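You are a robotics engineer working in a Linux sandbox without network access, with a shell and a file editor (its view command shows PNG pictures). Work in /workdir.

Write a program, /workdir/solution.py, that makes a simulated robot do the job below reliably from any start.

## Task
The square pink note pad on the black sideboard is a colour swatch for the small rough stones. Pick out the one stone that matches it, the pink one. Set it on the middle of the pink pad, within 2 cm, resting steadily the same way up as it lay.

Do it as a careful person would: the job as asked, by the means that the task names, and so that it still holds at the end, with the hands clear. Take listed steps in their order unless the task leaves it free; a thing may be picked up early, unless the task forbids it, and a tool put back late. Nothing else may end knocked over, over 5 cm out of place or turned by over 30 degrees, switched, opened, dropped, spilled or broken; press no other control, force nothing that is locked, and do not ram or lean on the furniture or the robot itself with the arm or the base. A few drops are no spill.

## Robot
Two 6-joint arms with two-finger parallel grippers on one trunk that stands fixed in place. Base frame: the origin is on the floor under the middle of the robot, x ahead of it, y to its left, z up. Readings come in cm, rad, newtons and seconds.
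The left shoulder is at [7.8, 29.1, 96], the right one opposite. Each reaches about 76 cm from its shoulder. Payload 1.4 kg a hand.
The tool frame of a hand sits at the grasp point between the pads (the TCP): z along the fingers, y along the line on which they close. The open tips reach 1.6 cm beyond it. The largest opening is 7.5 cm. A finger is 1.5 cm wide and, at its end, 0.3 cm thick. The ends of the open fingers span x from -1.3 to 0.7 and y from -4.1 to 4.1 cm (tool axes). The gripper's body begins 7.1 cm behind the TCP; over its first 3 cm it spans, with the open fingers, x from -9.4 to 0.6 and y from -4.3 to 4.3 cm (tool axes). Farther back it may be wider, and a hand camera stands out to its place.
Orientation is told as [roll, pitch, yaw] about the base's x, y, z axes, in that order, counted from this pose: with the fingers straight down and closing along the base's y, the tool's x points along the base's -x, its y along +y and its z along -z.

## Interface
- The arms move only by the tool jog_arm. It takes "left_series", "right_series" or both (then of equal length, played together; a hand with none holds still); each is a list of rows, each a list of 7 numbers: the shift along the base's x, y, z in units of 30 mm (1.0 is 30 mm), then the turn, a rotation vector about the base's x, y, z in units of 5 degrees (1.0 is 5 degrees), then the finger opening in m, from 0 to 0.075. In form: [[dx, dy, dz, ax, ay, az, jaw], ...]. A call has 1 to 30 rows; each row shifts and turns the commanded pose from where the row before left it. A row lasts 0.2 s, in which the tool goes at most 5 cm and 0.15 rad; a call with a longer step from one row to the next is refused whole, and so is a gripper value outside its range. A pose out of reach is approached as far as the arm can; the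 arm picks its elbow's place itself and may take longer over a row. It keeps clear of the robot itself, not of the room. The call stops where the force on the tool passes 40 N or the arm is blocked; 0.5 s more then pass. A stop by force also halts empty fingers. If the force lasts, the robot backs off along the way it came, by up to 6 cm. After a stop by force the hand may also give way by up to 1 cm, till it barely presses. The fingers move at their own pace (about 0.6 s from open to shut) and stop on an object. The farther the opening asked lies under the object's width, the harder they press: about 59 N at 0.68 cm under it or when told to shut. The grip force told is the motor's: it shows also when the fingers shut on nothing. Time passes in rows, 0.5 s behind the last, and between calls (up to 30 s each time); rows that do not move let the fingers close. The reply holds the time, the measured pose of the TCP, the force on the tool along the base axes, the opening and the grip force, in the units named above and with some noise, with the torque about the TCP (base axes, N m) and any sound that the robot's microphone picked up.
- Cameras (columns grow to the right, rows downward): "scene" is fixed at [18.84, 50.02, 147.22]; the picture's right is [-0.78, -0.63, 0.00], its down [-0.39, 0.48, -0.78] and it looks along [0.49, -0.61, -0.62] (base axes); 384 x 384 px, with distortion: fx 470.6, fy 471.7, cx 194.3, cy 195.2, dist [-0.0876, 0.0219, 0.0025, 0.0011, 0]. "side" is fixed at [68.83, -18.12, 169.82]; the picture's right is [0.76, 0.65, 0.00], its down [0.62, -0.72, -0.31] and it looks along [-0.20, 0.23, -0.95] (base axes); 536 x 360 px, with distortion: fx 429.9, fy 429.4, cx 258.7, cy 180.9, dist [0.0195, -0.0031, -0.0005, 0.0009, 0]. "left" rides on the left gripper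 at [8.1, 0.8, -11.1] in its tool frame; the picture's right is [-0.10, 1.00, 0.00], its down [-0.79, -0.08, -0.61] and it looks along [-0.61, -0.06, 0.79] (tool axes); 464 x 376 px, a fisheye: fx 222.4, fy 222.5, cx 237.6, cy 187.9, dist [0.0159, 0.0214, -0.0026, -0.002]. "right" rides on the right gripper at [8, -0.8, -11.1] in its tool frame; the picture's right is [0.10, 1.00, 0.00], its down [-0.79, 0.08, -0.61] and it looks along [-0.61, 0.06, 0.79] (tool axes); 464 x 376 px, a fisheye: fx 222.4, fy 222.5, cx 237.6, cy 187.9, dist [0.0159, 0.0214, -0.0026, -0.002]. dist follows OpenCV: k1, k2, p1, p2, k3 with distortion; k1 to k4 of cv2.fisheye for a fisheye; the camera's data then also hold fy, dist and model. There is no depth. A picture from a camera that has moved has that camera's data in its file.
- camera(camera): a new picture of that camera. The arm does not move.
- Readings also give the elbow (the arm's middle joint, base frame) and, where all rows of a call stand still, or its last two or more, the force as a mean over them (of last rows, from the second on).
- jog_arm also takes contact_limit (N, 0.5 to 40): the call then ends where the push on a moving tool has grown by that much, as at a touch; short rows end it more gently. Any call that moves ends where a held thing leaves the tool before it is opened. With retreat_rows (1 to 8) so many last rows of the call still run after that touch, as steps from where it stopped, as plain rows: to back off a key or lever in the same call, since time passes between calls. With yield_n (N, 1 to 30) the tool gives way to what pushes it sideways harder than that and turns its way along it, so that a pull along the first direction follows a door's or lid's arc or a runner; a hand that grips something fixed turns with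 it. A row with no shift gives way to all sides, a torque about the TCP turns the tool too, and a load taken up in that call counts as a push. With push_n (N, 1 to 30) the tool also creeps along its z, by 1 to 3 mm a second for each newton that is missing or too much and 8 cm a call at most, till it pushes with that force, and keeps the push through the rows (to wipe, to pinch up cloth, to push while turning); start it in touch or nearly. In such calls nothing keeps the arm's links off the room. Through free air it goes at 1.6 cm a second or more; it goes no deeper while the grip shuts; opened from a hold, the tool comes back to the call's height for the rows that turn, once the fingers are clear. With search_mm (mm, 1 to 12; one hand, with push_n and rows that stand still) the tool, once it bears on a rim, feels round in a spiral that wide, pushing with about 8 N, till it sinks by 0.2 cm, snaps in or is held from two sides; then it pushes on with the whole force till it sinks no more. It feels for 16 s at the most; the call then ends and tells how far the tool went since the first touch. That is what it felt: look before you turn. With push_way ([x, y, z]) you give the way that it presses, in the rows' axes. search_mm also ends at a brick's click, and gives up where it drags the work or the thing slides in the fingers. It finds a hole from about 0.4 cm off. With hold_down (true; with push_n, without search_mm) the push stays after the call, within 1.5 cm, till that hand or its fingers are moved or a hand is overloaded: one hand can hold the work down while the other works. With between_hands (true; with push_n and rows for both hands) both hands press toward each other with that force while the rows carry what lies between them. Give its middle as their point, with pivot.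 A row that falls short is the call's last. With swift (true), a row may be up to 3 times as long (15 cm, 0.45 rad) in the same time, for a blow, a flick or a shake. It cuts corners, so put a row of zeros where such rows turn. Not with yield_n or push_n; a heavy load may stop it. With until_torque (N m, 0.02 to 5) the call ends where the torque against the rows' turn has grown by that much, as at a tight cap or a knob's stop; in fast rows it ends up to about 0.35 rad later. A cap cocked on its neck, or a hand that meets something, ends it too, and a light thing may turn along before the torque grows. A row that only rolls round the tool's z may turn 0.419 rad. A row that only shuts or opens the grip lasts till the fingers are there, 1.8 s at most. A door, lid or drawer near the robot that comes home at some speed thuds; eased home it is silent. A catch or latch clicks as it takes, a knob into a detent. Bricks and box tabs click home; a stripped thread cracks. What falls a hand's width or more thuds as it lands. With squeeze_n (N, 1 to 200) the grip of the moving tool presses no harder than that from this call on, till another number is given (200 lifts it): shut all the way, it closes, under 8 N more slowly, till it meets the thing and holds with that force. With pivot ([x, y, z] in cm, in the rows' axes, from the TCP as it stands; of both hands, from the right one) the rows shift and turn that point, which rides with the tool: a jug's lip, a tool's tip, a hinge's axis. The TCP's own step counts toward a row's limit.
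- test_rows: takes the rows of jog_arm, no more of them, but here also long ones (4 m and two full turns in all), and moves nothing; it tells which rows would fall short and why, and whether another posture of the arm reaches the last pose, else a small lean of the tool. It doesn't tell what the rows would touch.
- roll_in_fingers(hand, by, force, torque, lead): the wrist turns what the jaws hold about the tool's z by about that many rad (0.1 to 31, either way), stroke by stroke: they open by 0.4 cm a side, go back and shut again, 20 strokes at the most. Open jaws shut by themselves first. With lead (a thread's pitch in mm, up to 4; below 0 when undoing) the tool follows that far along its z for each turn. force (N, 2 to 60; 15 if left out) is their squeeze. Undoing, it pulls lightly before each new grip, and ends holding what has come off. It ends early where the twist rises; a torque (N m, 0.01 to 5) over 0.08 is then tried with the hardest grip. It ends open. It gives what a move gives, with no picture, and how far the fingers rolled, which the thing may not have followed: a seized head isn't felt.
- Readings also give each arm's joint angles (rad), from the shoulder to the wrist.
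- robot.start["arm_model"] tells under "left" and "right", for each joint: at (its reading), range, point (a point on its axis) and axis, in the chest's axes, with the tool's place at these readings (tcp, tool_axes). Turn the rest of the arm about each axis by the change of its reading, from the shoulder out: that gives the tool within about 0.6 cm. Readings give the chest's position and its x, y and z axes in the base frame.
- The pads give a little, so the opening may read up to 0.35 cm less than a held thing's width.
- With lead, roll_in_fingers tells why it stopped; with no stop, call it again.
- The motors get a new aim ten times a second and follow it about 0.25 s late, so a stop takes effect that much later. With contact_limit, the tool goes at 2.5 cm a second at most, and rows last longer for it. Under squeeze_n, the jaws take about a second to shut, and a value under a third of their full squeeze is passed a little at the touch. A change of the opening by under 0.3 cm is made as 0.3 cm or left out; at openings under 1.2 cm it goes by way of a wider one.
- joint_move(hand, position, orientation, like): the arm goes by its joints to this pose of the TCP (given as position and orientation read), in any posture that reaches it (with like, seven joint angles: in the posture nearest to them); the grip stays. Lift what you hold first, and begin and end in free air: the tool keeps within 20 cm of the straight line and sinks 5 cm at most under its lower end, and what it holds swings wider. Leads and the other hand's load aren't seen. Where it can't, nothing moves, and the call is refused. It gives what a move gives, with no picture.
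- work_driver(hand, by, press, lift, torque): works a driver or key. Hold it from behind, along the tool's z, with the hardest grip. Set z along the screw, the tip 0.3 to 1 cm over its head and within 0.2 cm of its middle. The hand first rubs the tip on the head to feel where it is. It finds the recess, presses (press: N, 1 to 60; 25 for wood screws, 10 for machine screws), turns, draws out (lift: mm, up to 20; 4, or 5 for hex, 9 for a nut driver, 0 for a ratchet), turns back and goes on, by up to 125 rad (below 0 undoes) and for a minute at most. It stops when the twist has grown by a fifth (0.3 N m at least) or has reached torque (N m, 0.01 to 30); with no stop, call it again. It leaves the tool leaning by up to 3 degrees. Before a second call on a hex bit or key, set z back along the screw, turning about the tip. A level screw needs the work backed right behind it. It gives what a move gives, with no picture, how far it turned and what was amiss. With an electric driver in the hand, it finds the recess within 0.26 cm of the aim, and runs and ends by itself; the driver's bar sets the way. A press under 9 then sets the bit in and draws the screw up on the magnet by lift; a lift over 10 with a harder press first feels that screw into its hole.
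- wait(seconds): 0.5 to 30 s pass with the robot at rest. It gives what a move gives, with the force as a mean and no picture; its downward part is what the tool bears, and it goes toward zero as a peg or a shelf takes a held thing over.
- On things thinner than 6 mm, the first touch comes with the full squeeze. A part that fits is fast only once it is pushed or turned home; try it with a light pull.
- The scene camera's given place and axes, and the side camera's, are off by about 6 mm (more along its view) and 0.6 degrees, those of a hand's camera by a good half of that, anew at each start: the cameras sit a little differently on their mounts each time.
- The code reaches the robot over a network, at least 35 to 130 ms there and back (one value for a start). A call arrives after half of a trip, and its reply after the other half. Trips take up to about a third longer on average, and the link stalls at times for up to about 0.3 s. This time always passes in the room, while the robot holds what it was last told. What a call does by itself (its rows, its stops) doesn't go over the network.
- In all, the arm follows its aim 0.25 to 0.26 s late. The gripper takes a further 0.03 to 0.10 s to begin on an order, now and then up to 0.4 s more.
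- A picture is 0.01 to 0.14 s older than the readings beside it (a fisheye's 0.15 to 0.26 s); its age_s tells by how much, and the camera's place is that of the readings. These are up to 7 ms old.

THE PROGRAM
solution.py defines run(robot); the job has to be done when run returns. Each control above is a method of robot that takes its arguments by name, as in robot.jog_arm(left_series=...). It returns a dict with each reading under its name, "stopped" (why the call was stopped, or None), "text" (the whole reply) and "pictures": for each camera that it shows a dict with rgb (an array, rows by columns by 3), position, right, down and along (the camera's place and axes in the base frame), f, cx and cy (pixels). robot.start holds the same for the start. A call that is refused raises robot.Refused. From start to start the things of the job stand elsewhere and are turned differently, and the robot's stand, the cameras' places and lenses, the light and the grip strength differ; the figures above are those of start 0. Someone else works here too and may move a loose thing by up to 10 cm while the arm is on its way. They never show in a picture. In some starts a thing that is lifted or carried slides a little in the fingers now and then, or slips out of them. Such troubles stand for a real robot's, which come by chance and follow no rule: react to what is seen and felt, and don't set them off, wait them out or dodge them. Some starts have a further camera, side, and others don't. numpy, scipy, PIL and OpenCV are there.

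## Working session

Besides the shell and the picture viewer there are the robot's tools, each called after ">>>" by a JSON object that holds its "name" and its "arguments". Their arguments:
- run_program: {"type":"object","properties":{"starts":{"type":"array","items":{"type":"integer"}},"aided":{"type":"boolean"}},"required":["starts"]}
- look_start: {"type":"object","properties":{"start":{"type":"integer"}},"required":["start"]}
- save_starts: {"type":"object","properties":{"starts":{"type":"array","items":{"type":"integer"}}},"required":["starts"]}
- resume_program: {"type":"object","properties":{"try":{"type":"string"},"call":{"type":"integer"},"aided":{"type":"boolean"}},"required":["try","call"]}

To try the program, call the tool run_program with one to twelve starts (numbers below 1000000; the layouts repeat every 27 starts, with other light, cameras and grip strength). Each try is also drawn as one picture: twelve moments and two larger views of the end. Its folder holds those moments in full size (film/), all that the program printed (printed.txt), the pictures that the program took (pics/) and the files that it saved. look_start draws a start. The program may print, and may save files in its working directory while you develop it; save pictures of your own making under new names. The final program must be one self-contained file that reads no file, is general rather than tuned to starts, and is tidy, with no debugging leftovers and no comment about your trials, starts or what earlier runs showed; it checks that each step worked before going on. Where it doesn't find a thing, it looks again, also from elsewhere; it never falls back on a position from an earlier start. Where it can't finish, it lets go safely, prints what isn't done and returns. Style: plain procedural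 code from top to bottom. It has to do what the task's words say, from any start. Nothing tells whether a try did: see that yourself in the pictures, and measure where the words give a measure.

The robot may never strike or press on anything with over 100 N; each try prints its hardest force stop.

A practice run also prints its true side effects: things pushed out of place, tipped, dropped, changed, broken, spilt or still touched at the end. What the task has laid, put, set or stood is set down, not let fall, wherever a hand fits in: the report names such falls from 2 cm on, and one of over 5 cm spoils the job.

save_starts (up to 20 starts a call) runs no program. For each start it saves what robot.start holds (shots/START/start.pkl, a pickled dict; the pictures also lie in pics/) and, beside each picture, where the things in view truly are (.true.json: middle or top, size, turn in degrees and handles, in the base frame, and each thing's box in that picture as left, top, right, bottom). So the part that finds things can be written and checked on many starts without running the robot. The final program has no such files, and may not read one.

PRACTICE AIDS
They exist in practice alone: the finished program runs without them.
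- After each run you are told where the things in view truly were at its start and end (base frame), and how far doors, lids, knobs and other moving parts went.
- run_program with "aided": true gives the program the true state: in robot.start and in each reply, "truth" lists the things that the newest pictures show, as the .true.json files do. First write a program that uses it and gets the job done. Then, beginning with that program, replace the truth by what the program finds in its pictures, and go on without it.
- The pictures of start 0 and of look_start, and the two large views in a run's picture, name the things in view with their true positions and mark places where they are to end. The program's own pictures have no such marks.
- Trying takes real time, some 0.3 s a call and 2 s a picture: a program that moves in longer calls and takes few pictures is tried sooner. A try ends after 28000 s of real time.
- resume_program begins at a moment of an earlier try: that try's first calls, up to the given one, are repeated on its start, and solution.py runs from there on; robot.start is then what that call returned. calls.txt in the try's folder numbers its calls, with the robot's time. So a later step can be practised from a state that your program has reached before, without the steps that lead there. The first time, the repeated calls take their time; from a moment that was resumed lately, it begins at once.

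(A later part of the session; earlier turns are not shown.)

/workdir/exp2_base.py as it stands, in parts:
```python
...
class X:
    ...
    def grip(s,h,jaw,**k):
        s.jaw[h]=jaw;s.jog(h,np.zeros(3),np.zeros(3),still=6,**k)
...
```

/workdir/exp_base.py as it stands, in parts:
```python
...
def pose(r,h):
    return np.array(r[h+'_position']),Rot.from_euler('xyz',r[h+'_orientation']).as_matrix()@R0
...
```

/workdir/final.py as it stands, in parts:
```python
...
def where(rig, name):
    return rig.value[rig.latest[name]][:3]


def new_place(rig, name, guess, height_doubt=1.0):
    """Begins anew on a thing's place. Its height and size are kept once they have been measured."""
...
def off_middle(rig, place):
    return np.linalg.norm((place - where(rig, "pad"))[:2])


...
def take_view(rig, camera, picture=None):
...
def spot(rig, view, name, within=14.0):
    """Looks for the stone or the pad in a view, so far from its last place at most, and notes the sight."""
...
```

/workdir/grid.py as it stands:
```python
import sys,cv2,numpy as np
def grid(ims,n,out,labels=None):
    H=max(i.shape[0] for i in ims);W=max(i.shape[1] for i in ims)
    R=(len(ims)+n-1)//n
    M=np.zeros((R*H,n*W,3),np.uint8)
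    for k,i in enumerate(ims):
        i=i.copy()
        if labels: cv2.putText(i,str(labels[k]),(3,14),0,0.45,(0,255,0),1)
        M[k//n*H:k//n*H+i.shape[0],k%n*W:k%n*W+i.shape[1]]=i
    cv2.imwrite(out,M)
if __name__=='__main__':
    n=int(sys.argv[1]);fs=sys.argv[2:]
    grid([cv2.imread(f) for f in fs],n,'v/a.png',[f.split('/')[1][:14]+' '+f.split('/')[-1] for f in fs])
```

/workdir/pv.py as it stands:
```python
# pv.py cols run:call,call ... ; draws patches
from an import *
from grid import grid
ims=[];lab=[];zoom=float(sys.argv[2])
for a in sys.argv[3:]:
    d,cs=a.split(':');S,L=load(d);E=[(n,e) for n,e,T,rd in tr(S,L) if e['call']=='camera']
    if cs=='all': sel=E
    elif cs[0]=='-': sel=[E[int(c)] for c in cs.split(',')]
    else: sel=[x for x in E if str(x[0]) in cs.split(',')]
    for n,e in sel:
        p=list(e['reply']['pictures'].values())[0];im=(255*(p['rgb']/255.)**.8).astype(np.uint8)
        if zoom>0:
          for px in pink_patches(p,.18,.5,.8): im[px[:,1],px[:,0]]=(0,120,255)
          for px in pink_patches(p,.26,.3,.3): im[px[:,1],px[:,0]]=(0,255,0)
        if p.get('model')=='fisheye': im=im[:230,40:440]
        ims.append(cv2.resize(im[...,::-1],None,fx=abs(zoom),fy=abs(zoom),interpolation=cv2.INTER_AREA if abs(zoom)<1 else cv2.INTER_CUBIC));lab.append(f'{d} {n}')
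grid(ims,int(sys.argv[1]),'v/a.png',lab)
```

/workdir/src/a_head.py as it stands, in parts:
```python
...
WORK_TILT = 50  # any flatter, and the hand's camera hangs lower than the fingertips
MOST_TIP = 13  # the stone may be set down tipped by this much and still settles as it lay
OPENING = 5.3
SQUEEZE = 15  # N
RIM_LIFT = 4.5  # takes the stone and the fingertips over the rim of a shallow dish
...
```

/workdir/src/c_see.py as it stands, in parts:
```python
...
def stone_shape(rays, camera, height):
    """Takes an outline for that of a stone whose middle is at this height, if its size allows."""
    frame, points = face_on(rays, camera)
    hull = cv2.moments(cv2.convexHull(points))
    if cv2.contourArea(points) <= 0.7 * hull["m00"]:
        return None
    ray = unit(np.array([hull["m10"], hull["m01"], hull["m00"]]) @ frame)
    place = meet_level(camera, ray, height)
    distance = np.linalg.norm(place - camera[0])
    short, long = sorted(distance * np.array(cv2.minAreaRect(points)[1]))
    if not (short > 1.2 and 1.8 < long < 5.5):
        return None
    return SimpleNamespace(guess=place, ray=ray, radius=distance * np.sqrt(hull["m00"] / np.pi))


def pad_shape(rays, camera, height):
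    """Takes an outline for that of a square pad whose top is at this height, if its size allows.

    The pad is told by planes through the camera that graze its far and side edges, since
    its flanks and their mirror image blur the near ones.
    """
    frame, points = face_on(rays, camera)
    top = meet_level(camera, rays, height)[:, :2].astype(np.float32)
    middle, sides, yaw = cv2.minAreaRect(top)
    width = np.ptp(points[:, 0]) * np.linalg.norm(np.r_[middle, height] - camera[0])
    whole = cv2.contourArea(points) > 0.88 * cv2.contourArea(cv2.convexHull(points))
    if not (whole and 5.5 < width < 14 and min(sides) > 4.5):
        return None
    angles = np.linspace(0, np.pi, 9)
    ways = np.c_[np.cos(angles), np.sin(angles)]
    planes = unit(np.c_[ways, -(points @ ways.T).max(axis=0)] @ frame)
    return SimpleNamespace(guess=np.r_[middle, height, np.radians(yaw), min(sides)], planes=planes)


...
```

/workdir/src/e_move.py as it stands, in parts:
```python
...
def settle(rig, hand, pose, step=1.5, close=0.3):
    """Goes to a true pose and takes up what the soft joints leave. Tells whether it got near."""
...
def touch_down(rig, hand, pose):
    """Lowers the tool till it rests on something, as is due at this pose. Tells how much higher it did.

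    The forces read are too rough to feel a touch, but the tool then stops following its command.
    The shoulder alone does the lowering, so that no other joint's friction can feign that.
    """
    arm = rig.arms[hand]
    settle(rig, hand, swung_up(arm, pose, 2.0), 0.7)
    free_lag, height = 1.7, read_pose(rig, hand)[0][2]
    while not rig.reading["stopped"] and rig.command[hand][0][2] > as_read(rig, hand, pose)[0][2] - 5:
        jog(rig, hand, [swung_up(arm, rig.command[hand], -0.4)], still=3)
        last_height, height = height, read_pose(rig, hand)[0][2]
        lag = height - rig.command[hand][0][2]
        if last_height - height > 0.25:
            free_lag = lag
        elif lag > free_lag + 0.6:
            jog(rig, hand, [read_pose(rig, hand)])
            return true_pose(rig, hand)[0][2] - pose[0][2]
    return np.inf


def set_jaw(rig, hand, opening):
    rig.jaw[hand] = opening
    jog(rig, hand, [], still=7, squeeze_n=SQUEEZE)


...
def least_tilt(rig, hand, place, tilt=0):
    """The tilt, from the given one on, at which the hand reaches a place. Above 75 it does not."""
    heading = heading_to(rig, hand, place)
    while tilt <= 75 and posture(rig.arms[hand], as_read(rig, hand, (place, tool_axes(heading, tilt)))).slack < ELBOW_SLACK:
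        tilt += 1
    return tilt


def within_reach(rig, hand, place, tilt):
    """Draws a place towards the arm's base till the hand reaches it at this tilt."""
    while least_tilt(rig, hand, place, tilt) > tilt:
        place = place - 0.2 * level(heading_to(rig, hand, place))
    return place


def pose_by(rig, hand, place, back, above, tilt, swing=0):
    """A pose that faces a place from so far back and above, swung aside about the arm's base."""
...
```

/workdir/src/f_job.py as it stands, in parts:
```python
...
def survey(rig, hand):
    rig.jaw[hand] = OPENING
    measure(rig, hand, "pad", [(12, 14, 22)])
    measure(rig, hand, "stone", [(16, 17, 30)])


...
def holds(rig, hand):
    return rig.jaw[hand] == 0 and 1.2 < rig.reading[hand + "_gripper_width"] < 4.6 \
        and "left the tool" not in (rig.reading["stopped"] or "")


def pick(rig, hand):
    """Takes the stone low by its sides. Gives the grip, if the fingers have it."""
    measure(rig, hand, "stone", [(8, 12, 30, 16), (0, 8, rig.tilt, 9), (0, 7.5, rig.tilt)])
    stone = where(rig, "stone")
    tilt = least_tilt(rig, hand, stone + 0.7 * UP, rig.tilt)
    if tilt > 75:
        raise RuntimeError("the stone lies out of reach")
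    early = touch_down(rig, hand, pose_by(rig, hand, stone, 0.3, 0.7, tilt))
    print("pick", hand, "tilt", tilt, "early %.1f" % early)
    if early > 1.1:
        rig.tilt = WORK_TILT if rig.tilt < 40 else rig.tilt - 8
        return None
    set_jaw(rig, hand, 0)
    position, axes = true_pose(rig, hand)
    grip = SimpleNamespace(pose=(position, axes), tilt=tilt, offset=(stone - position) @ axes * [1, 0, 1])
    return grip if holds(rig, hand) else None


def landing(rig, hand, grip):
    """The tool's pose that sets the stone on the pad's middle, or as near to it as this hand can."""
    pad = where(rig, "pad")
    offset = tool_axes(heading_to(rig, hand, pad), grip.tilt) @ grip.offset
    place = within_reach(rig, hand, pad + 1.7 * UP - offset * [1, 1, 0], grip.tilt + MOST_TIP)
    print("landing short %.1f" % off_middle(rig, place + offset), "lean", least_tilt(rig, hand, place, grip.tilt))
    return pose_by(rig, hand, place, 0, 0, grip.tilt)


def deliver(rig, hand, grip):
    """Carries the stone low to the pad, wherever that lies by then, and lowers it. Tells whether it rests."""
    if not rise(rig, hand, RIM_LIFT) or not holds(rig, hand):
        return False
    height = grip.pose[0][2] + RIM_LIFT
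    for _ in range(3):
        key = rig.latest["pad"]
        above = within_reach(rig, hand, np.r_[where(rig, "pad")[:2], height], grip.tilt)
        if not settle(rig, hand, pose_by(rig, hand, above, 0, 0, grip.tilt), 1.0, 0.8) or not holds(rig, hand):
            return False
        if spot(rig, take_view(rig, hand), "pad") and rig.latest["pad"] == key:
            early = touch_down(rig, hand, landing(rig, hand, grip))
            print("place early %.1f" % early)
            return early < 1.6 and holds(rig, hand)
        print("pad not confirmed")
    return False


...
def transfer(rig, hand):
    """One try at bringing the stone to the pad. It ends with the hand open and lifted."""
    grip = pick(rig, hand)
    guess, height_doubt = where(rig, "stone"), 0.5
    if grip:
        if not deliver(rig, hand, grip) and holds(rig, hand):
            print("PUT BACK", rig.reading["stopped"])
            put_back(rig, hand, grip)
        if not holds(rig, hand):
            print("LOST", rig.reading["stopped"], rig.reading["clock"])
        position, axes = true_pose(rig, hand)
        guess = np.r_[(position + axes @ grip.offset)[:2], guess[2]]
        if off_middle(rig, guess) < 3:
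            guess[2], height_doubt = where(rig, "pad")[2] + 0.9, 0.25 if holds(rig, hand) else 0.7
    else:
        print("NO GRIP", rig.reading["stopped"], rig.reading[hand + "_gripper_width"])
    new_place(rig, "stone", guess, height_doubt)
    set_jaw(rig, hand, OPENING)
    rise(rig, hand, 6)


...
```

```bash
cd /workdir; python - <<'EOF'
def rep(f,*pairs):
    s=open(f).read()
    for a,b in zip(pairs[::2],pairs[1::2]):
        assert a in s,(f,a); s=s.replace(a,b)
    open(f,'w').write(s)
rep('src/a_head.py','OPENING = 5.3\n','WIDE_OPEN = 6.0\nFINGER_ROOM = 0.6  # on each side of the stone; wider fingers would land on its neighbours\n')
rep('src/c_see.py','> 0.88 *','> 0.78 *',
 'return SimpleNamespace(guess=place, ray=ray, radius=distance * np.sqrt(hull["m00"] / np.pi))',
 'return SimpleNamespace(guess=place, ray=ray, width=distance * np.ptp(points[:, 0]),\n                           radius=distance * np.sqrt(hull["m00"] / np.pi))')
rep('src/e_move.py','free_lag, height = 1.7,','free_lag, height = 1.4,','free_lag = lag\n        elif lag > free_lag + 0.6:','free_lag = max(lag, 1.0)\n        elif lag > free_lag + 0.9:','pose)[0][2] - 5:','pose)[0][2] - 5.5:','-0.4)], still=3','-0.45)], still=3')
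rep('src/f_job.py','rig.jaw[hand] = OPENING\n','rig.jaw[hand] = WIDE_OPEN\n',
'''    early = touch_down(rig, hand, pose_by(rig, hand, stone, 0.3, 0.7, tilt))
    print("pick", hand, "tilt", tilt, "early %.1f" % early)''','''    opening = WIDE_OPEN if off_middle(rig, stone) < 6 else rig.sights[-1].width + 2 * FINGER_ROOM
    rig.jaw[hand] = opening
    early = touch_down(rig, hand, pose_by(rig, hand, stone, 0.1, 0.7, tilt))
    print("pick", hand, tilt, "w%.1f early %.1f" % (opening, early), end="; ")''',
'''    print("landing short %.1f" % off_middle(rig, place + offset), "lean", least_tilt(rig, hand, place, grip.tilt))''','''    print("short %.1f" % off_middle(rig, place + offset), "lean", least_tilt(rig, hand, place, grip.tilt), end="; ")''',
'print("place early %.1f" % early)','print("early %.1f" % early, end="; ")',
'''    height = grip.pose[0][2] + RIM_LIFT
    for _ in range(3):
        key = rig.latest["pad"]
        above = within_reach(rig, hand, np.r_[where(rig, "pad")[:2], height], grip.tilt)
        if not settle(rig, hand, pose_by(rig, hand, above, 0, 0, grip.tilt), 1.0, 0.8) or not holds(rig, hand):
            return False
        if spot(rig, take_view(rig, hand), "pad") and rig.latest["pad"] == key:
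''','''    height = grip.pose[0][2] + RIM_LIFT
    for _ in range(4):
        key = rig.latest["pad"]
        above = within_reach(rig, hand, np.r_[where(rig, "pad")[:2], height], WORK_TILT + 3)
        if not settle(rig, hand, pose_by(rig, hand, above, 0, 0, WORK_TILT), 1.3, 0.8) or not holds(rig, hand):
            return False
        if not spot(rig, take_view(rig, hand), "pad"):
            print("PAD UNSEEN")
            height += 2
        elif rig.latest["pad"] == key:
''','        print("pad not confirmed")\n','',
'''    new_place(rig, "stone", guess, height_doubt)
    set_jaw(rig, hand, OPENING)
''','''    new_place(rig, "stone", guess, height_doubt)
    if rig.jaw[hand] == 0:
        set_jaw(rig, hand, max(rig.reading[hand + "_gripper_width"], 2.5) + 2.5 * FINGER_ROOM)
''')
EOF
sh build.sh; sed -n '/^def pick/,/^def do_job/p' final.py
```

```text
def pick(rig, hand):
    """Takes the stone low by its sides. Gives the grip, if the fingers have it."""
    measure(rig, hand, "stone", [(8, 12, 30, 16), (0, 8, rig.tilt, 9), (0, 7.5, rig.tilt)])
    stone = where(rig, "stone")
    tilt = least_tilt(rig, hand, stone + 0.7 * UP, rig.tilt)
    if tilt > 75:
        raise RuntimeError("the stone lies out of reach")
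    opening = WIDE_OPEN if off_middle(rig, stone) < 6 else rig.sights[-1].width + 2 * FINGER_ROOM
    rig.jaw[hand] = opening
    early = touch_down(rig, hand, pose_by(rig, hand, stone, 0.1, 0.7, tilt))
    print("pick", hand, tilt, "w%.1f early %.1f" % (opening, early), end="; ")
    if early > 1.1:
        rig.tilt = WORK_TILT if rig.tilt < 40 else rig.tilt - 8
        return None
    set_jaw(rig, hand, 0)
    position, axes = true_pose(rig, hand)
    grip = SimpleNamespace(pose=(position, axes), tilt=tilt, offset=(stone - position) @ axes * [1, 0, 1])
    return grip if holds(rig, hand) else None


def landing(rig, hand, grip):
    """The tool's pose that sets the stone on the pad's middle, or as near to it as this hand can."""
    pad = where(rig, "pad")
    offset = tool_axes(heading_to(rig, hand, pad), grip.tilt) @ grip.offset
    place = within_reach(rig, hand, pad + 1.7 * UP - offset * [1, 1, 0], grip.tilt + MOST_TIP)
    print("short %.1f" % off_middle(rig, place + offset), "lean", least_tilt(rig, hand, place, grip.tilt), end="; ")
    return pose_by(rig, hand, place, 0, 0, grip.tilt)


def deliver(rig, hand, grip):
    """Carries the stone low to the pad, wherever that lies by then, and lowers it. Tells whether it rests."""
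    if not rise(rig, hand, RIM_LIFT) or not holds(rig, hand):
        return False
    height = grip.pose[0][2] + RIM_LIFT
    for _ in range(4):
        key = rig.latest["pad"]
        above = within_reach(rig, hand, np.r_[where(rig, "pad")[:2], height], WORK_TILT + 3)
        if not settle(rig, hand, pose_by(rig, hand, above, 0, 0, WORK_TILT), 1.3, 0.8) or not holds(rig, hand):
            return False
        if not spot(rig, take_view(rig, hand), "pad"):
            print("PAD UNSEEN")
            height += 2
        elif rig.latest["pad"] == key:
            early = touch_down(rig, hand, landing(rig, hand, grip))
            print("early %.1f" % early, end="; ")
            return early < 1.6 and holds(rig, hand)
    return False


def put_back(rig, hand, grip):
    position, axes = true_pose(rig, hand)
    above = swung_up(rig.arms[hand], grip.pose, RIM_LIFT)
    rise(rig, hand, max(above[0][2] - position[2], 0))
    move(rig, hand, above, 1.0)
    if holds(rig, hand):
        touch_down(rig, hand, grip.pose)


def transfer(rig, hand):
    """One try at bringing the stone to the pad. It ends with the hand open and lifted."""
    grip = pick(rig, hand)
    guess, height_doubt = where(rig, "stone"), 0.5
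    if grip:
        if not deliver(rig, hand, grip) and holds(rig, hand):
            print("PUT BACK", rig.reading["stopped"])
            put_back(rig, hand, grip)
        if not holds(rig, hand):
            print("LOST", rig.reading["stopped"], rig.reading["clock"])
        position, axes = true_pose(rig, hand)
        guess = np.r_[(position + axes @ grip.offset)[:2], guess[2]]
        if off_middle(rig, guess) < 3:
            guess[2], height_doubt = where(rig, "pad")[2] + 0.9, 0.25 if holds(rig, hand) else 0.7
    else:
        print("NO GRIP", rig.reading["stopped"], rig.reading[hand + "_gripper_width"])
    new_place(rig, "stone", guess, height_doubt)
    if rig.jaw[hand] == 0:
        set_jaw(rig, hand, max(rig.reading[hand + "_gripper_width"], 2.5) + 2.5 * FINGER_ROOM)
    rise(rig, hand, 6)


def do_job(rig):
```

>>> {"name": "run_program", "arguments": {"starts": [26,11,0,5,6,7,12,13,14,15,18,19], "aided": true}}

```text
start 26: the program ran to its end; ended at 108 s after 57 calls; force stops 0; side effects: none; picture: runs/018_start26/film.png
truly, at the start (base frame, cm): rhodonite stone middle [66.4, 11.1, 83.5], turned -144.0 degrees; sticky notes middle [60.8, -17.0, 82.5], turned -52.0 degrees; coral piece middle [63.4, 26.3, 86.8], turned -90.0 degrees
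truly, at the end (base frame, cm): rhodonite stone middle [63.5, 2.8, 83.5], turned 171.0 degrees; sticky notes middle [60.8, -17.0, 82.5], turned -52.0 degrees; malachite stone middle [59.5, -35.0, 82.9], turned -90.0 degrees; coral piece middle [63.4, 26.3, 86.8], turned -90.0 degrees; table flag middle [66.5, -40.7, 105.5], turned 40.0 degrees; pyrite cluster middle [62.8, -47.5, 83.9], turned -90.0 degrees
truly, parts that move: black sideboard top drawer slides from 0 (shut) to 280 (open) mm: 0 at the start, 0 to 0 on the way, 0 at the end
pick left 50 w4.3 early -0.4; LOST stopped in row 12 (left hand): the held thing left the tool; the commanded pose is now the measured one 48.1
off 20.4
UNSEEN pad (12, 14, 22)
UNSEEN pad (12, 14, 22)
UNSEEN pad (12, 14, 22)
UNSEEN pad (12, 14, 22)
UNSEEN pad (12, 14, 22)
Not done: the pad cannot be made out well enough

start 11: the program ran to its end; ended at 180 s after 103 calls; force stops 0; side effects: none; picture: runs/018_start11/film.png
truly, at the start (base frame, cm): rhodonite stone middle [66.4, 6.1, 83.5], turned -144.0 degrees; sticky notes middle [62.3, -17.0, 82.5], turned -145.0 degrees; quartz stone middle [64.7, 1.1, 83.5], turned -72.0 degrees; malachite stone middle [59.5, -40.0, 82.9], turned -90.0 degrees; quartz stone middle [69.0, -2.0, 83.7], turned 0.0 degrees; coral piece middle [63.4, 21.3, 86.8], turned -90.0 degrees
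truly, at the end (base frame, cm): rhodonite stone middle [61.4, -16.5, 84.0], turned 165.0 degrees; sticky notes middle [62.3, -17.0, 82.5], turned -145.0 degrees; malachite stone middle [59.5, -40.0, 82.9], turned -90.0 degrees; coral piece middle [63.4, 21.3, 86.8], turned -90.0 degrees; table flag middle [66.5, -45.7, 105.5], turned 40.0 degrees
truly, parts that move: salt lamp switch turns from 0 (shut) to 50 (open) degrees: 50 at the start, 50 to 50 on the way, 50 at the end; black sideboard top drawer slides from 0 (shut) to 280 (open) mm: 0 at the start, 0 to 0 on the way, 0 at the end
pick left 50 w4.6 early 0.5; NO GRIP None 0.0
off 24.0
pick left 50 w4.1 early 0.3; short 1.0 lean 63; early 0.9; off 1.6
UNSEEN pad (12, 14, 22)
UNSEEN pad (12, 14, 22)
UNSEEN pad (12, 14, 22)
UNSEEN pad (12, 14, 22)
UNSEEN pad (12, 14, 22)
Not done: the pad cannot be made out well enough

start 0: the program ran to its end; ended at 90 s after 52 calls; force stops 0; side effects: none; picture: runs/018_start0/film.png
truly, at the start (base frame, cm): rhodonite stone middle [66.4, 16.1, 83.5], turned -144.0 degrees; sticky notes middle [62.3, -16.8, 82.5], turned -86.0 degrees; quartz stone middle [64.7, 11.1, 83.5], turned -72.0 degrees; coral piece middle [63.4, 31.3, 86.8], turned -90.0 degrees; stone dish middle [69.0, 12.5, 83.9], turned -90.0 degrees; quartz stone middle [69.0, 8.0, 83.7], turned 0.0 degrees; malachite stone middle [59.5, -30.0, 82.9], turned -90.0 degrees
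truly, at the end (base frame, cm): rhodonite stone middle [62.0, -16.3, 84.0], turned -174.0 degrees; sticky notes middle [62.3, -16.8, 82.5], turned -86.0 degrees; malachite stone middle [59.5, -30.0, 82.9], turned -90.0 degrees; coral piece middle [63.4, 31.3, 86.8], turned -90.0 degrees; table flag middle [66.5, -35.7, 105.5], turned 40.0 degrees; pyrite cluster middle [62.8, -42.5, 83.9], turned -90.0 degrees
truly, parts that move: salt lamp switch turns from 0 (shut) to 50 (open) degrees: 50 at the start, 50 to 50 on the way, 50 at the end; black sideboard top drawer slides from 0 (shut) to 280 (open) mm: 0 at the start, 0 to 0 on the way, 0 at the end
pick left 50 w4.3 early -0.5; short 0.4 lean 63; early -0.1; off 0.9

start 5: the program ran to its end; ended at 79 s after 45 calls; force stops 0; side effects: none; picture: runs/018_start5/film.png
truly, at the start (base frame, cm): rhodonite stone middle [66.4, 6.1, 83.5], turned -144.0 degrees; sticky notes middle [61.9, -14.6, 82.5], turned 2.0 degrees; quartz stone middle [64.7, 1.1, 83.5], turned -72.0 degrees; malachite stone middle [59.5, -40.0, 82.9], turned -90.0 degrees; quartz stone middle [69.0, -2.0, 83.7], turned 0.0 degrees
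truly, at the end (base frame, cm): rhodonite stone middle [62.3, -15.6, 84.0], turned -175.0 degrees; sticky notes middle [61.9, -14.6, 82.5], turned 2.0 degrees; malachite stone middle [59.5, -40.0, 82.9], turned -90.0 degrees; coral piece middle [63.4, 21.3, 86.8], turned -90.0 degrees; table flag middle [66.5, -45.7, 105.5], turned 40.0 degrees
truly, parts that move: salt lamp switch turns from 0 (shut) to 50 (open) degrees: 50 at the start, 50 to 50 on the way, 50 at the end; black sideboard top drawer slides from 0 (shut) to 280 (open) mm: 0 at the start, 0 to 0 on the way, 0 at the end
MOVED pad [ 61.24 -15.02  83.4 ] [ 62.44 -20.64  82.3 ] t 20.8
pick left 50 w4.4 early 0.0; short 0.0 lean 60; early 0.2; off 0.5

start 6: the program ran to its end; ended at 83 s after 48 calls; force stops 0; side effects: none; picture: runs/018_start6/film.png
truly, at the start (base frame, cm): rhodonite stone middle [66.4, 6.1, 83.5], turned -144.0 degrees; sticky notes middle [59.9, -17.1, 82.5], turned -36.0 degrees; quartz stone middle [64.7, 1.1, 83.5], turned -72.0 degrees; malachite stone middle [59.5, -40.0, 82.9], turned -90.0 degrees; quartz stone middle [69.0, -2.0, 83.7], turned 0.0 degrees; coral piece middle [63.4, 21.3, 86.8], turned -90.0 degrees
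truly, at the end (base frame, cm): rhodonite stone middle [60.2, -17.3, 84.0], turned -179.0 degrees; sticky notes middle [59.9, -17.1, 82.5], turned -36.0 degrees; malachite stone middle [59.5, -40.0, 82.9], turned -90.0 degrees; coral piece middle [63.4, 21.3, 86.8], turned -90.0 degrees; table flag middle [66.5, -45.7, 105.5], turned 40.0 degrees
truly, parts that move: black sideboard top drawer slides from 0 (shut) to 280 (open) mm: 0 at the start, 0 to 0 on the way, 0 at the end
pick left 50 w4.5 early -0.3; short 0.0 lean 60; early -0.2; off 0.6

start 7: the program ran to its end; ended at 89 s after 53 calls; force stops 0; side effects: none; picture: runs/018_start7/film.png
truly, at the start (base frame, cm): rhodonite stone middle [66.4, 16.1, 83.5], turned -144.0 degrees; sticky notes middle [61.3, -17.1, 82.5], turned -83.0 degrees; malachite stone middle [59.5, -30.0, 82.9], turned -90.0 degrees; quartz stone middle [64.7, 11.1, 83.5], turned -72.0 degrees; coral piece middle [63.4, 31.3, 86.8], turned -90.0 degrees; table flag middle [66.5, -35.7, 105.5], turned 40.0 degrees; stone dish middle [69.0, 12.5, 83.9], turned -90.0 degrees; quartz stone middle [69.0, 8.0, 83.7], turned 0.0 degrees
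truly, at the end (base frame, cm): rhodonite stone middle [61.8, -17.7, 84.0], turned -178.0 degrees; sticky notes middle [61.3, -17.1, 82.5], turned -83.0 degrees; malachite stone middle [59.5, -30.0, 82.9], turned -90.0 degrees; coral piece middle [63.4, 31.3, 86.8], turned -90.0 degrees; table flag middle [66.5, -35.7, 105.5], turned 40.0 degrees; pyrite cluster middle [62.8, -42.5, 83.9], turned -90.0 degrees; small pot middle [60.5, -53.0, 85.1], turned -90.0 degrees
truly, parts that move: salt lamp switch turns from 0 (shut) to 50 (open) degrees: 50 at the start, 50 to 50 on the way, 50 at the end; black sideboard top drawer slides from 0 (shut) to 280 (open) mm: 0 at the start, 0 to 0 on the way, 0 at the end
pick left 50 w4.1 early -0.4; short 0.0 lean 62; early -0.3; off 0.7

start 12: the program ran to its end; ended at 89 s after 51 calls; force stops 0; side effects: none; picture: runs/018_start12/film.png
truly, at the start (base frame, cm): rhodonite stone middle [66.4, 16.1, 83.5], turned -144.0 degrees; sticky notes middle [62.6, -12.0, 82.5], turned 59.0 degrees; malachite stone middle [59.5, -30.0, 82.9], turned -90.0 degrees; quartz stone middle [64.7, 11.1, 83.5], turned -72.0 degrees; coral piece middle [63.4, 31.3, 86.8], turned -90.0 degrees; table flag middle [66.5, -35.7, 105.5], turned 40.0 degrees; stone dish middle [69.0, 12.5, 83.9], turned -90.0 degrees; quartz stone middle [69.0, 8.0, 83.7], turned 0.0 degrees
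truly, at the end (base frame, cm): rhodonite stone middle [62.8, -12.7, 84.0], turned -176.0 degrees; sticky notes middle [62.6, -12.0, 82.5], turned 59.0 degrees; malachite stone middle [59.5, -30.0, 82.9], turned -90.0 degrees; coral piece middle [63.4, 31.3, 86.8], turned -90.0 degrees; table flag middle [66.5, -35.7, 105.5], turned 40.0 degrees; pyrite cluster middle [62.8, -42.5, 83.9], turned -90.0 degrees; small pot middle [60.5, -53.0, 85.1], turned -90.0 degrees
truly, parts that move: black sideboard top drawer slides from 0 (shut) to 280 (open) mm: 0 at the start, 0 to 0 on the way, 0 at the end
pick left 50 w4.3 early 0.2; short 0.0 lean 59; early 0.6; off 0.5

start 13: the program ran to its end; ended at 99 s after 56 calls; force stops 0; side effects: none; picture: runs/018_start13/film.png
truly, at the start (base frame, cm): rhodonite stone middle [66.4, 11.1, 83.5], turned -144.0 degrees; sticky notes middle [59.4, -13.8, 82.5], turned 173.0 degrees; malachite stone middle [59.5, -35.0, 82.9], turned -90.0 degrees; coral piece middle [63.4, 26.3, 86.8], turned -90.0 degrees
truly, at the end (base frame, cm): rhodonite stone middle [59.1, -13.7, 84.0], turned -171.0 degrees; sticky notes middle [59.4, -13.9, 82.5], turned 173.0 degrees; malachite stone middle [59.5, -35.0, 82.9], turned -90.0 degrees; coral piece middle [63.4, 26.3, 86.8], turned -90.0 degrees; table flag middle [66.5, -40.7, 105.5], turned 40.0 degrees; pyrite cluster middle [62.8, -47.5, 83.9], turned -90.0 degrees
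truly, parts that move: salt lamp switch turns from 0 (shut) to 50 (open) degrees: 50 at the start, 50 to 50 on the way, 50 at the end; black sideboard top drawer slides from 0 (shut) to 280 (open) mm: 0 at the start, 0 to 0 on the way, 0 at the end
UNSEEN pad (12, 14, 22)
pick left 50 w4.5 early 0.2; short 0.0 lean 52; early -0.2; off 0.9

start 14: the program ran to its end; ended at 90 s after 52 calls; force stops 0; side effects: none; picture: runs/018_start14/film.png
truly, at the start (base frame, cm): rhodonite stone middle [61.4, 11.1, 83.5], turned -144.0 degrees; sticky notes middle [57.5, -11.1, 82.5], turned 61.0 degrees; coral piece middle [58.4, 26.3, 86.8], turned -90.0 degrees; quartz stone middle [59.7, 6.1, 83.5], turned -72.0 degrees; malachite stone middle [54.5, -35.0, 82.9], turned -90.0 degrees; stone dish middle [64.0, 7.5, 83.9], turned -90.0 degrees; quartz stone middle [64.0, 3.0, 83.7], turned 0.0 degrees; obsidian stone middle [66.6, 11.1, 83.6], turned 144.0 degrees; table flag middle [61.5, -40.7, 105.5], turned 40.0 degrees; salt lamp middle [71.0, -17.5, 92.2], turned -90.0 degrees; agate stone middle [68.3, 6.1, 83.4], turned 72.0 degrees
truly, at the end (base frame, cm): rhodonite stone middle [57.6, -11.3, 84.0], turned -176.0 degrees; sticky notes middle [57.6, -11.2, 82.5], turned 61.0 degrees; malachite stone middle [54.5, -35.0, 82.9], turned -90.0 degrees; coral piece middle [58.4, 26.3, 86.8], turned -90.0 degrees; table flag middle [61.5, -40.7, 105.5], turned 40.0 degrees; pyrite cluster middle [57.8, -47.5, 83.9], turned -90.0 degrees; small pot middle [55.5, -58.0, 85.1], turned -90.0 degrees
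truly, parts that move: salt lamp switch turns from 0 (shut) to 50 (open) degrees: 50 at the start, 50 to 50 on the way, 50 at the end; black sideboard top drawer slides from 0 (shut) to 280 (open) mm: 0 at the start, 0 to 0 on the way, 0 at the end
MOVED pad [ 58.14 -10.93  83.42] [ 59.11 -15.62  82.59] t 17.8
pick left 50 w4.5 early -0.1; MOVED pad [ 57.72 -11.55  82.54] [ 57.86 -10.63  82.66] t 42.5
short 0.0 lean 50; early -0.4; UNSEEN pad (12, 14, 22)
off 0.4

start 15: the program ran to its end; ended at 125 s after 69 calls; force stops 0; side effects: none; picture: runs/018_start15/film.png
truly, at the start (base frame, cm): rhodonite stone middle [66.4, 16.1, 83.5], turned -144.0 degrees; sticky notes middle [60.9, -6.0, 82.5], turned 88.0 degrees; malachite stone middle [59.5, -30.0, 82.9], turned -90.0 degrees; coral piece middle [63.4, 31.3, 86.8], turned -90.0 degrees
truly, at the end (base frame, cm): rhodonite stone middle [62.3, -7.1, 84.0], turned -166.0 degrees; sticky notes middle [61.0, -6.1, 82.5], turned 88.0 degrees; malachite stone middle [59.5, -30.0, 82.9], turned -90.0 degrees; coral piece middle [63.4, 31.3, 86.8], turned -90.0 degrees; table flag middle [66.5, -35.7, 105.5], turned 40.0 degrees; pyrite cluster middle [62.8, -42.5, 83.9], turned -90.0 degrees; small pot middle [60.5, -53.0, 85.1], turned -90.0 degrees
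truly, parts that move: salt lamp switch turns from 0 (shut) to 50 (open) degrees: 50 at the start, 50 to 50 on the way, 50 at the end; black sideboard top drawer slides from 0 (shut) to 280 (open) mm: 0 at the start, 0 to 0 on the way, 0 at the end
pick left 50 w4.2 early -0.0; short 0.0 lean 50; early 0.3; UNSEEN pad (12, 14, 22)
UNSEEN pad (12, 14, 22)
UNSEEN pad (12, 14, 22)
UNSEEN pad (12, 14, 22)
UNSEEN pad (12, 14, 22)
Not done: the pad cannot be made out well enough

start 18: the program ran to its end; ended at 92 s after 54 calls; force stops 0; side effects: none; picture: runs/018_start18/film.png
truly, at the start (base frame, cm): rhodonite stone middle [66.4, 16.1, 83.5], turned -144.0 degrees; sticky notes middle [62.7, -6.3, 82.5], turned -87.0 degrees; malachite stone middle [59.5, -30.0, 82.9], turned -90.0 degrees; coral piece middle [63.4, 31.3, 86.8], turned -90.0 degrees
truly, at the end (base frame, cm): rhodonite stone middle [62.8, -6.2, 84.0], turned -166.0 degrees; sticky notes middle [63.1, -6.6, 82.5], turned -86.0 degrees; malachite stone middle [59.5, -30.0, 82.9], turned -90.0 degrees; coral piece middle [63.4, 31.3, 86.8], turned -90.0 degrees; table flag middle [66.5, -35.7, 105.5], turned 40.0 degrees; pyrite cluster middle [62.8, -42.5, 83.9], turned -90.0 degrees; small pot middle [60.5, -53.0, 85.1], turned -90.0 degrees
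truly, parts that move: black sideboard top drawer slides from 0 (shut) to 280 (open) mm: 0 at the start, 0 to 0 on the way, 0 at the end
pick left 50 w4.3 early 0.3; short 0.0 lean 50; early 0.1; off 0.9

start 19: the program ran to its end; ended at 183 s after 101 calls; force stops 0; side effects: none; picture: runs/018_start19/film.png
truly, at the start (base frame, cm): rhodonite stone middle [66.4, 16.1, 83.5], turned -144.0 degrees; sticky notes middle [61.8, -12.0, 82.5], turned -168.0 degrees; coral piece middle [63.4, 31.3, 86.8], turned -90.0 degrees; malachite stone middle [59.5, -30.0, 82.9], turned -90.0 degrees
truly, at the end (base frame, cm): rhodonite stone middle [63.1, -13.2, 84.0], turned -176.0 degrees; sticky notes middle [61.8, -12.0, 82.5], turned -168.0 degrees; malachite stone middle [59.5, -30.0, 82.9], turned -90.0 degrees; coral piece middle [63.4, 31.3, 86.8], turned -90.0 degrees; table flag middle [66.5, -35.7, 105.5], turned 40.0 degrees; pyrite cluster middle [62.8, -42.5, 83.9], turned -90.0 degrees; small pot middle [60.5, -53.0, 85.1], turned -90.0 degrees
truly, parts that move: salt lamp switch turns from 0 (shut) to 50 (open) degrees: 50 at the start, 50 to 50 on the way, 50 at the end; black sideboard top drawer slides from 0 (shut) to 280 (open) mm: 0 at the start, 0 to 0 on the way, 0 at the end
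pick left 50 w4.3 early 0.3; LOST stopped in row 6 (left hand): the held thing left the tool; the commanded pose is now the measured one 41.5
off 29.1
pick left 50 w4.2 early 0.2; MOVED pad [ 62.03 -12.91  81.7 ] [ 61.34 -12.72  82.46] t 87.5
short 0.0 lean 57; early 0.3; MOVED pad [ 61.4  -12.7   82.48] [ 60.79 -11.96  82.43] t 122.1
off 2.0
UNSEEN pad (12, 14, 22)
UNSEEN pad (12, 14, 22)
UNSEEN pad (12, 14, 22)
UNSEEN pad (12, 14, 22)
UNSEEN pad (12, 14, 22)
Not done: the pad cannot be made out well enough
```

```bash
cd /workdir; for s in 26 11 13 14 15 19 5; do echo $s $(python an.py 018_start$s c | awk '{print $1 substr($3,1,1)}' | tr '\n' ' '); done; python pv.py 3 1 018_start26:-2 018_start11:-2 018_start19:-2 018_start13:3 018_start15:-2 018_start14:-4,9 018_start5:9,11
```

```text
26 3l 5l 7l 9l 11l 29l 31l 34r 37s 39r 42s 44r 47s 49r 52s 54r 57s
11 3l 5l 7l 9l 11l 31l 33l 35l 37l 39l 53l 75l 77l 80r 83s 85r 88s 90r 93s 95r 98s 100r 103s
13 3l 6s 8l 10l 12l 14l 16l 31l 53l 55l
14 3l 5l 7l 9l 11l 25l 27l 44l 47s 49l 51l
15 3l 5l 7l 9l 11l 25l 41l 44s 45s 47l 50s 51s 53l 56s 57s 59l 62s 63s 65l 68s 69s
19 3l 5l 7l 9l 11l 26l 28l 30l 32l 34l 48l 53l 71l 73l 75l 78r 81s 83r 86s 88r 91s 93r 96s 98r 101s
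5 3l 5l 7l 9l 11l 27l 42l 44l
```

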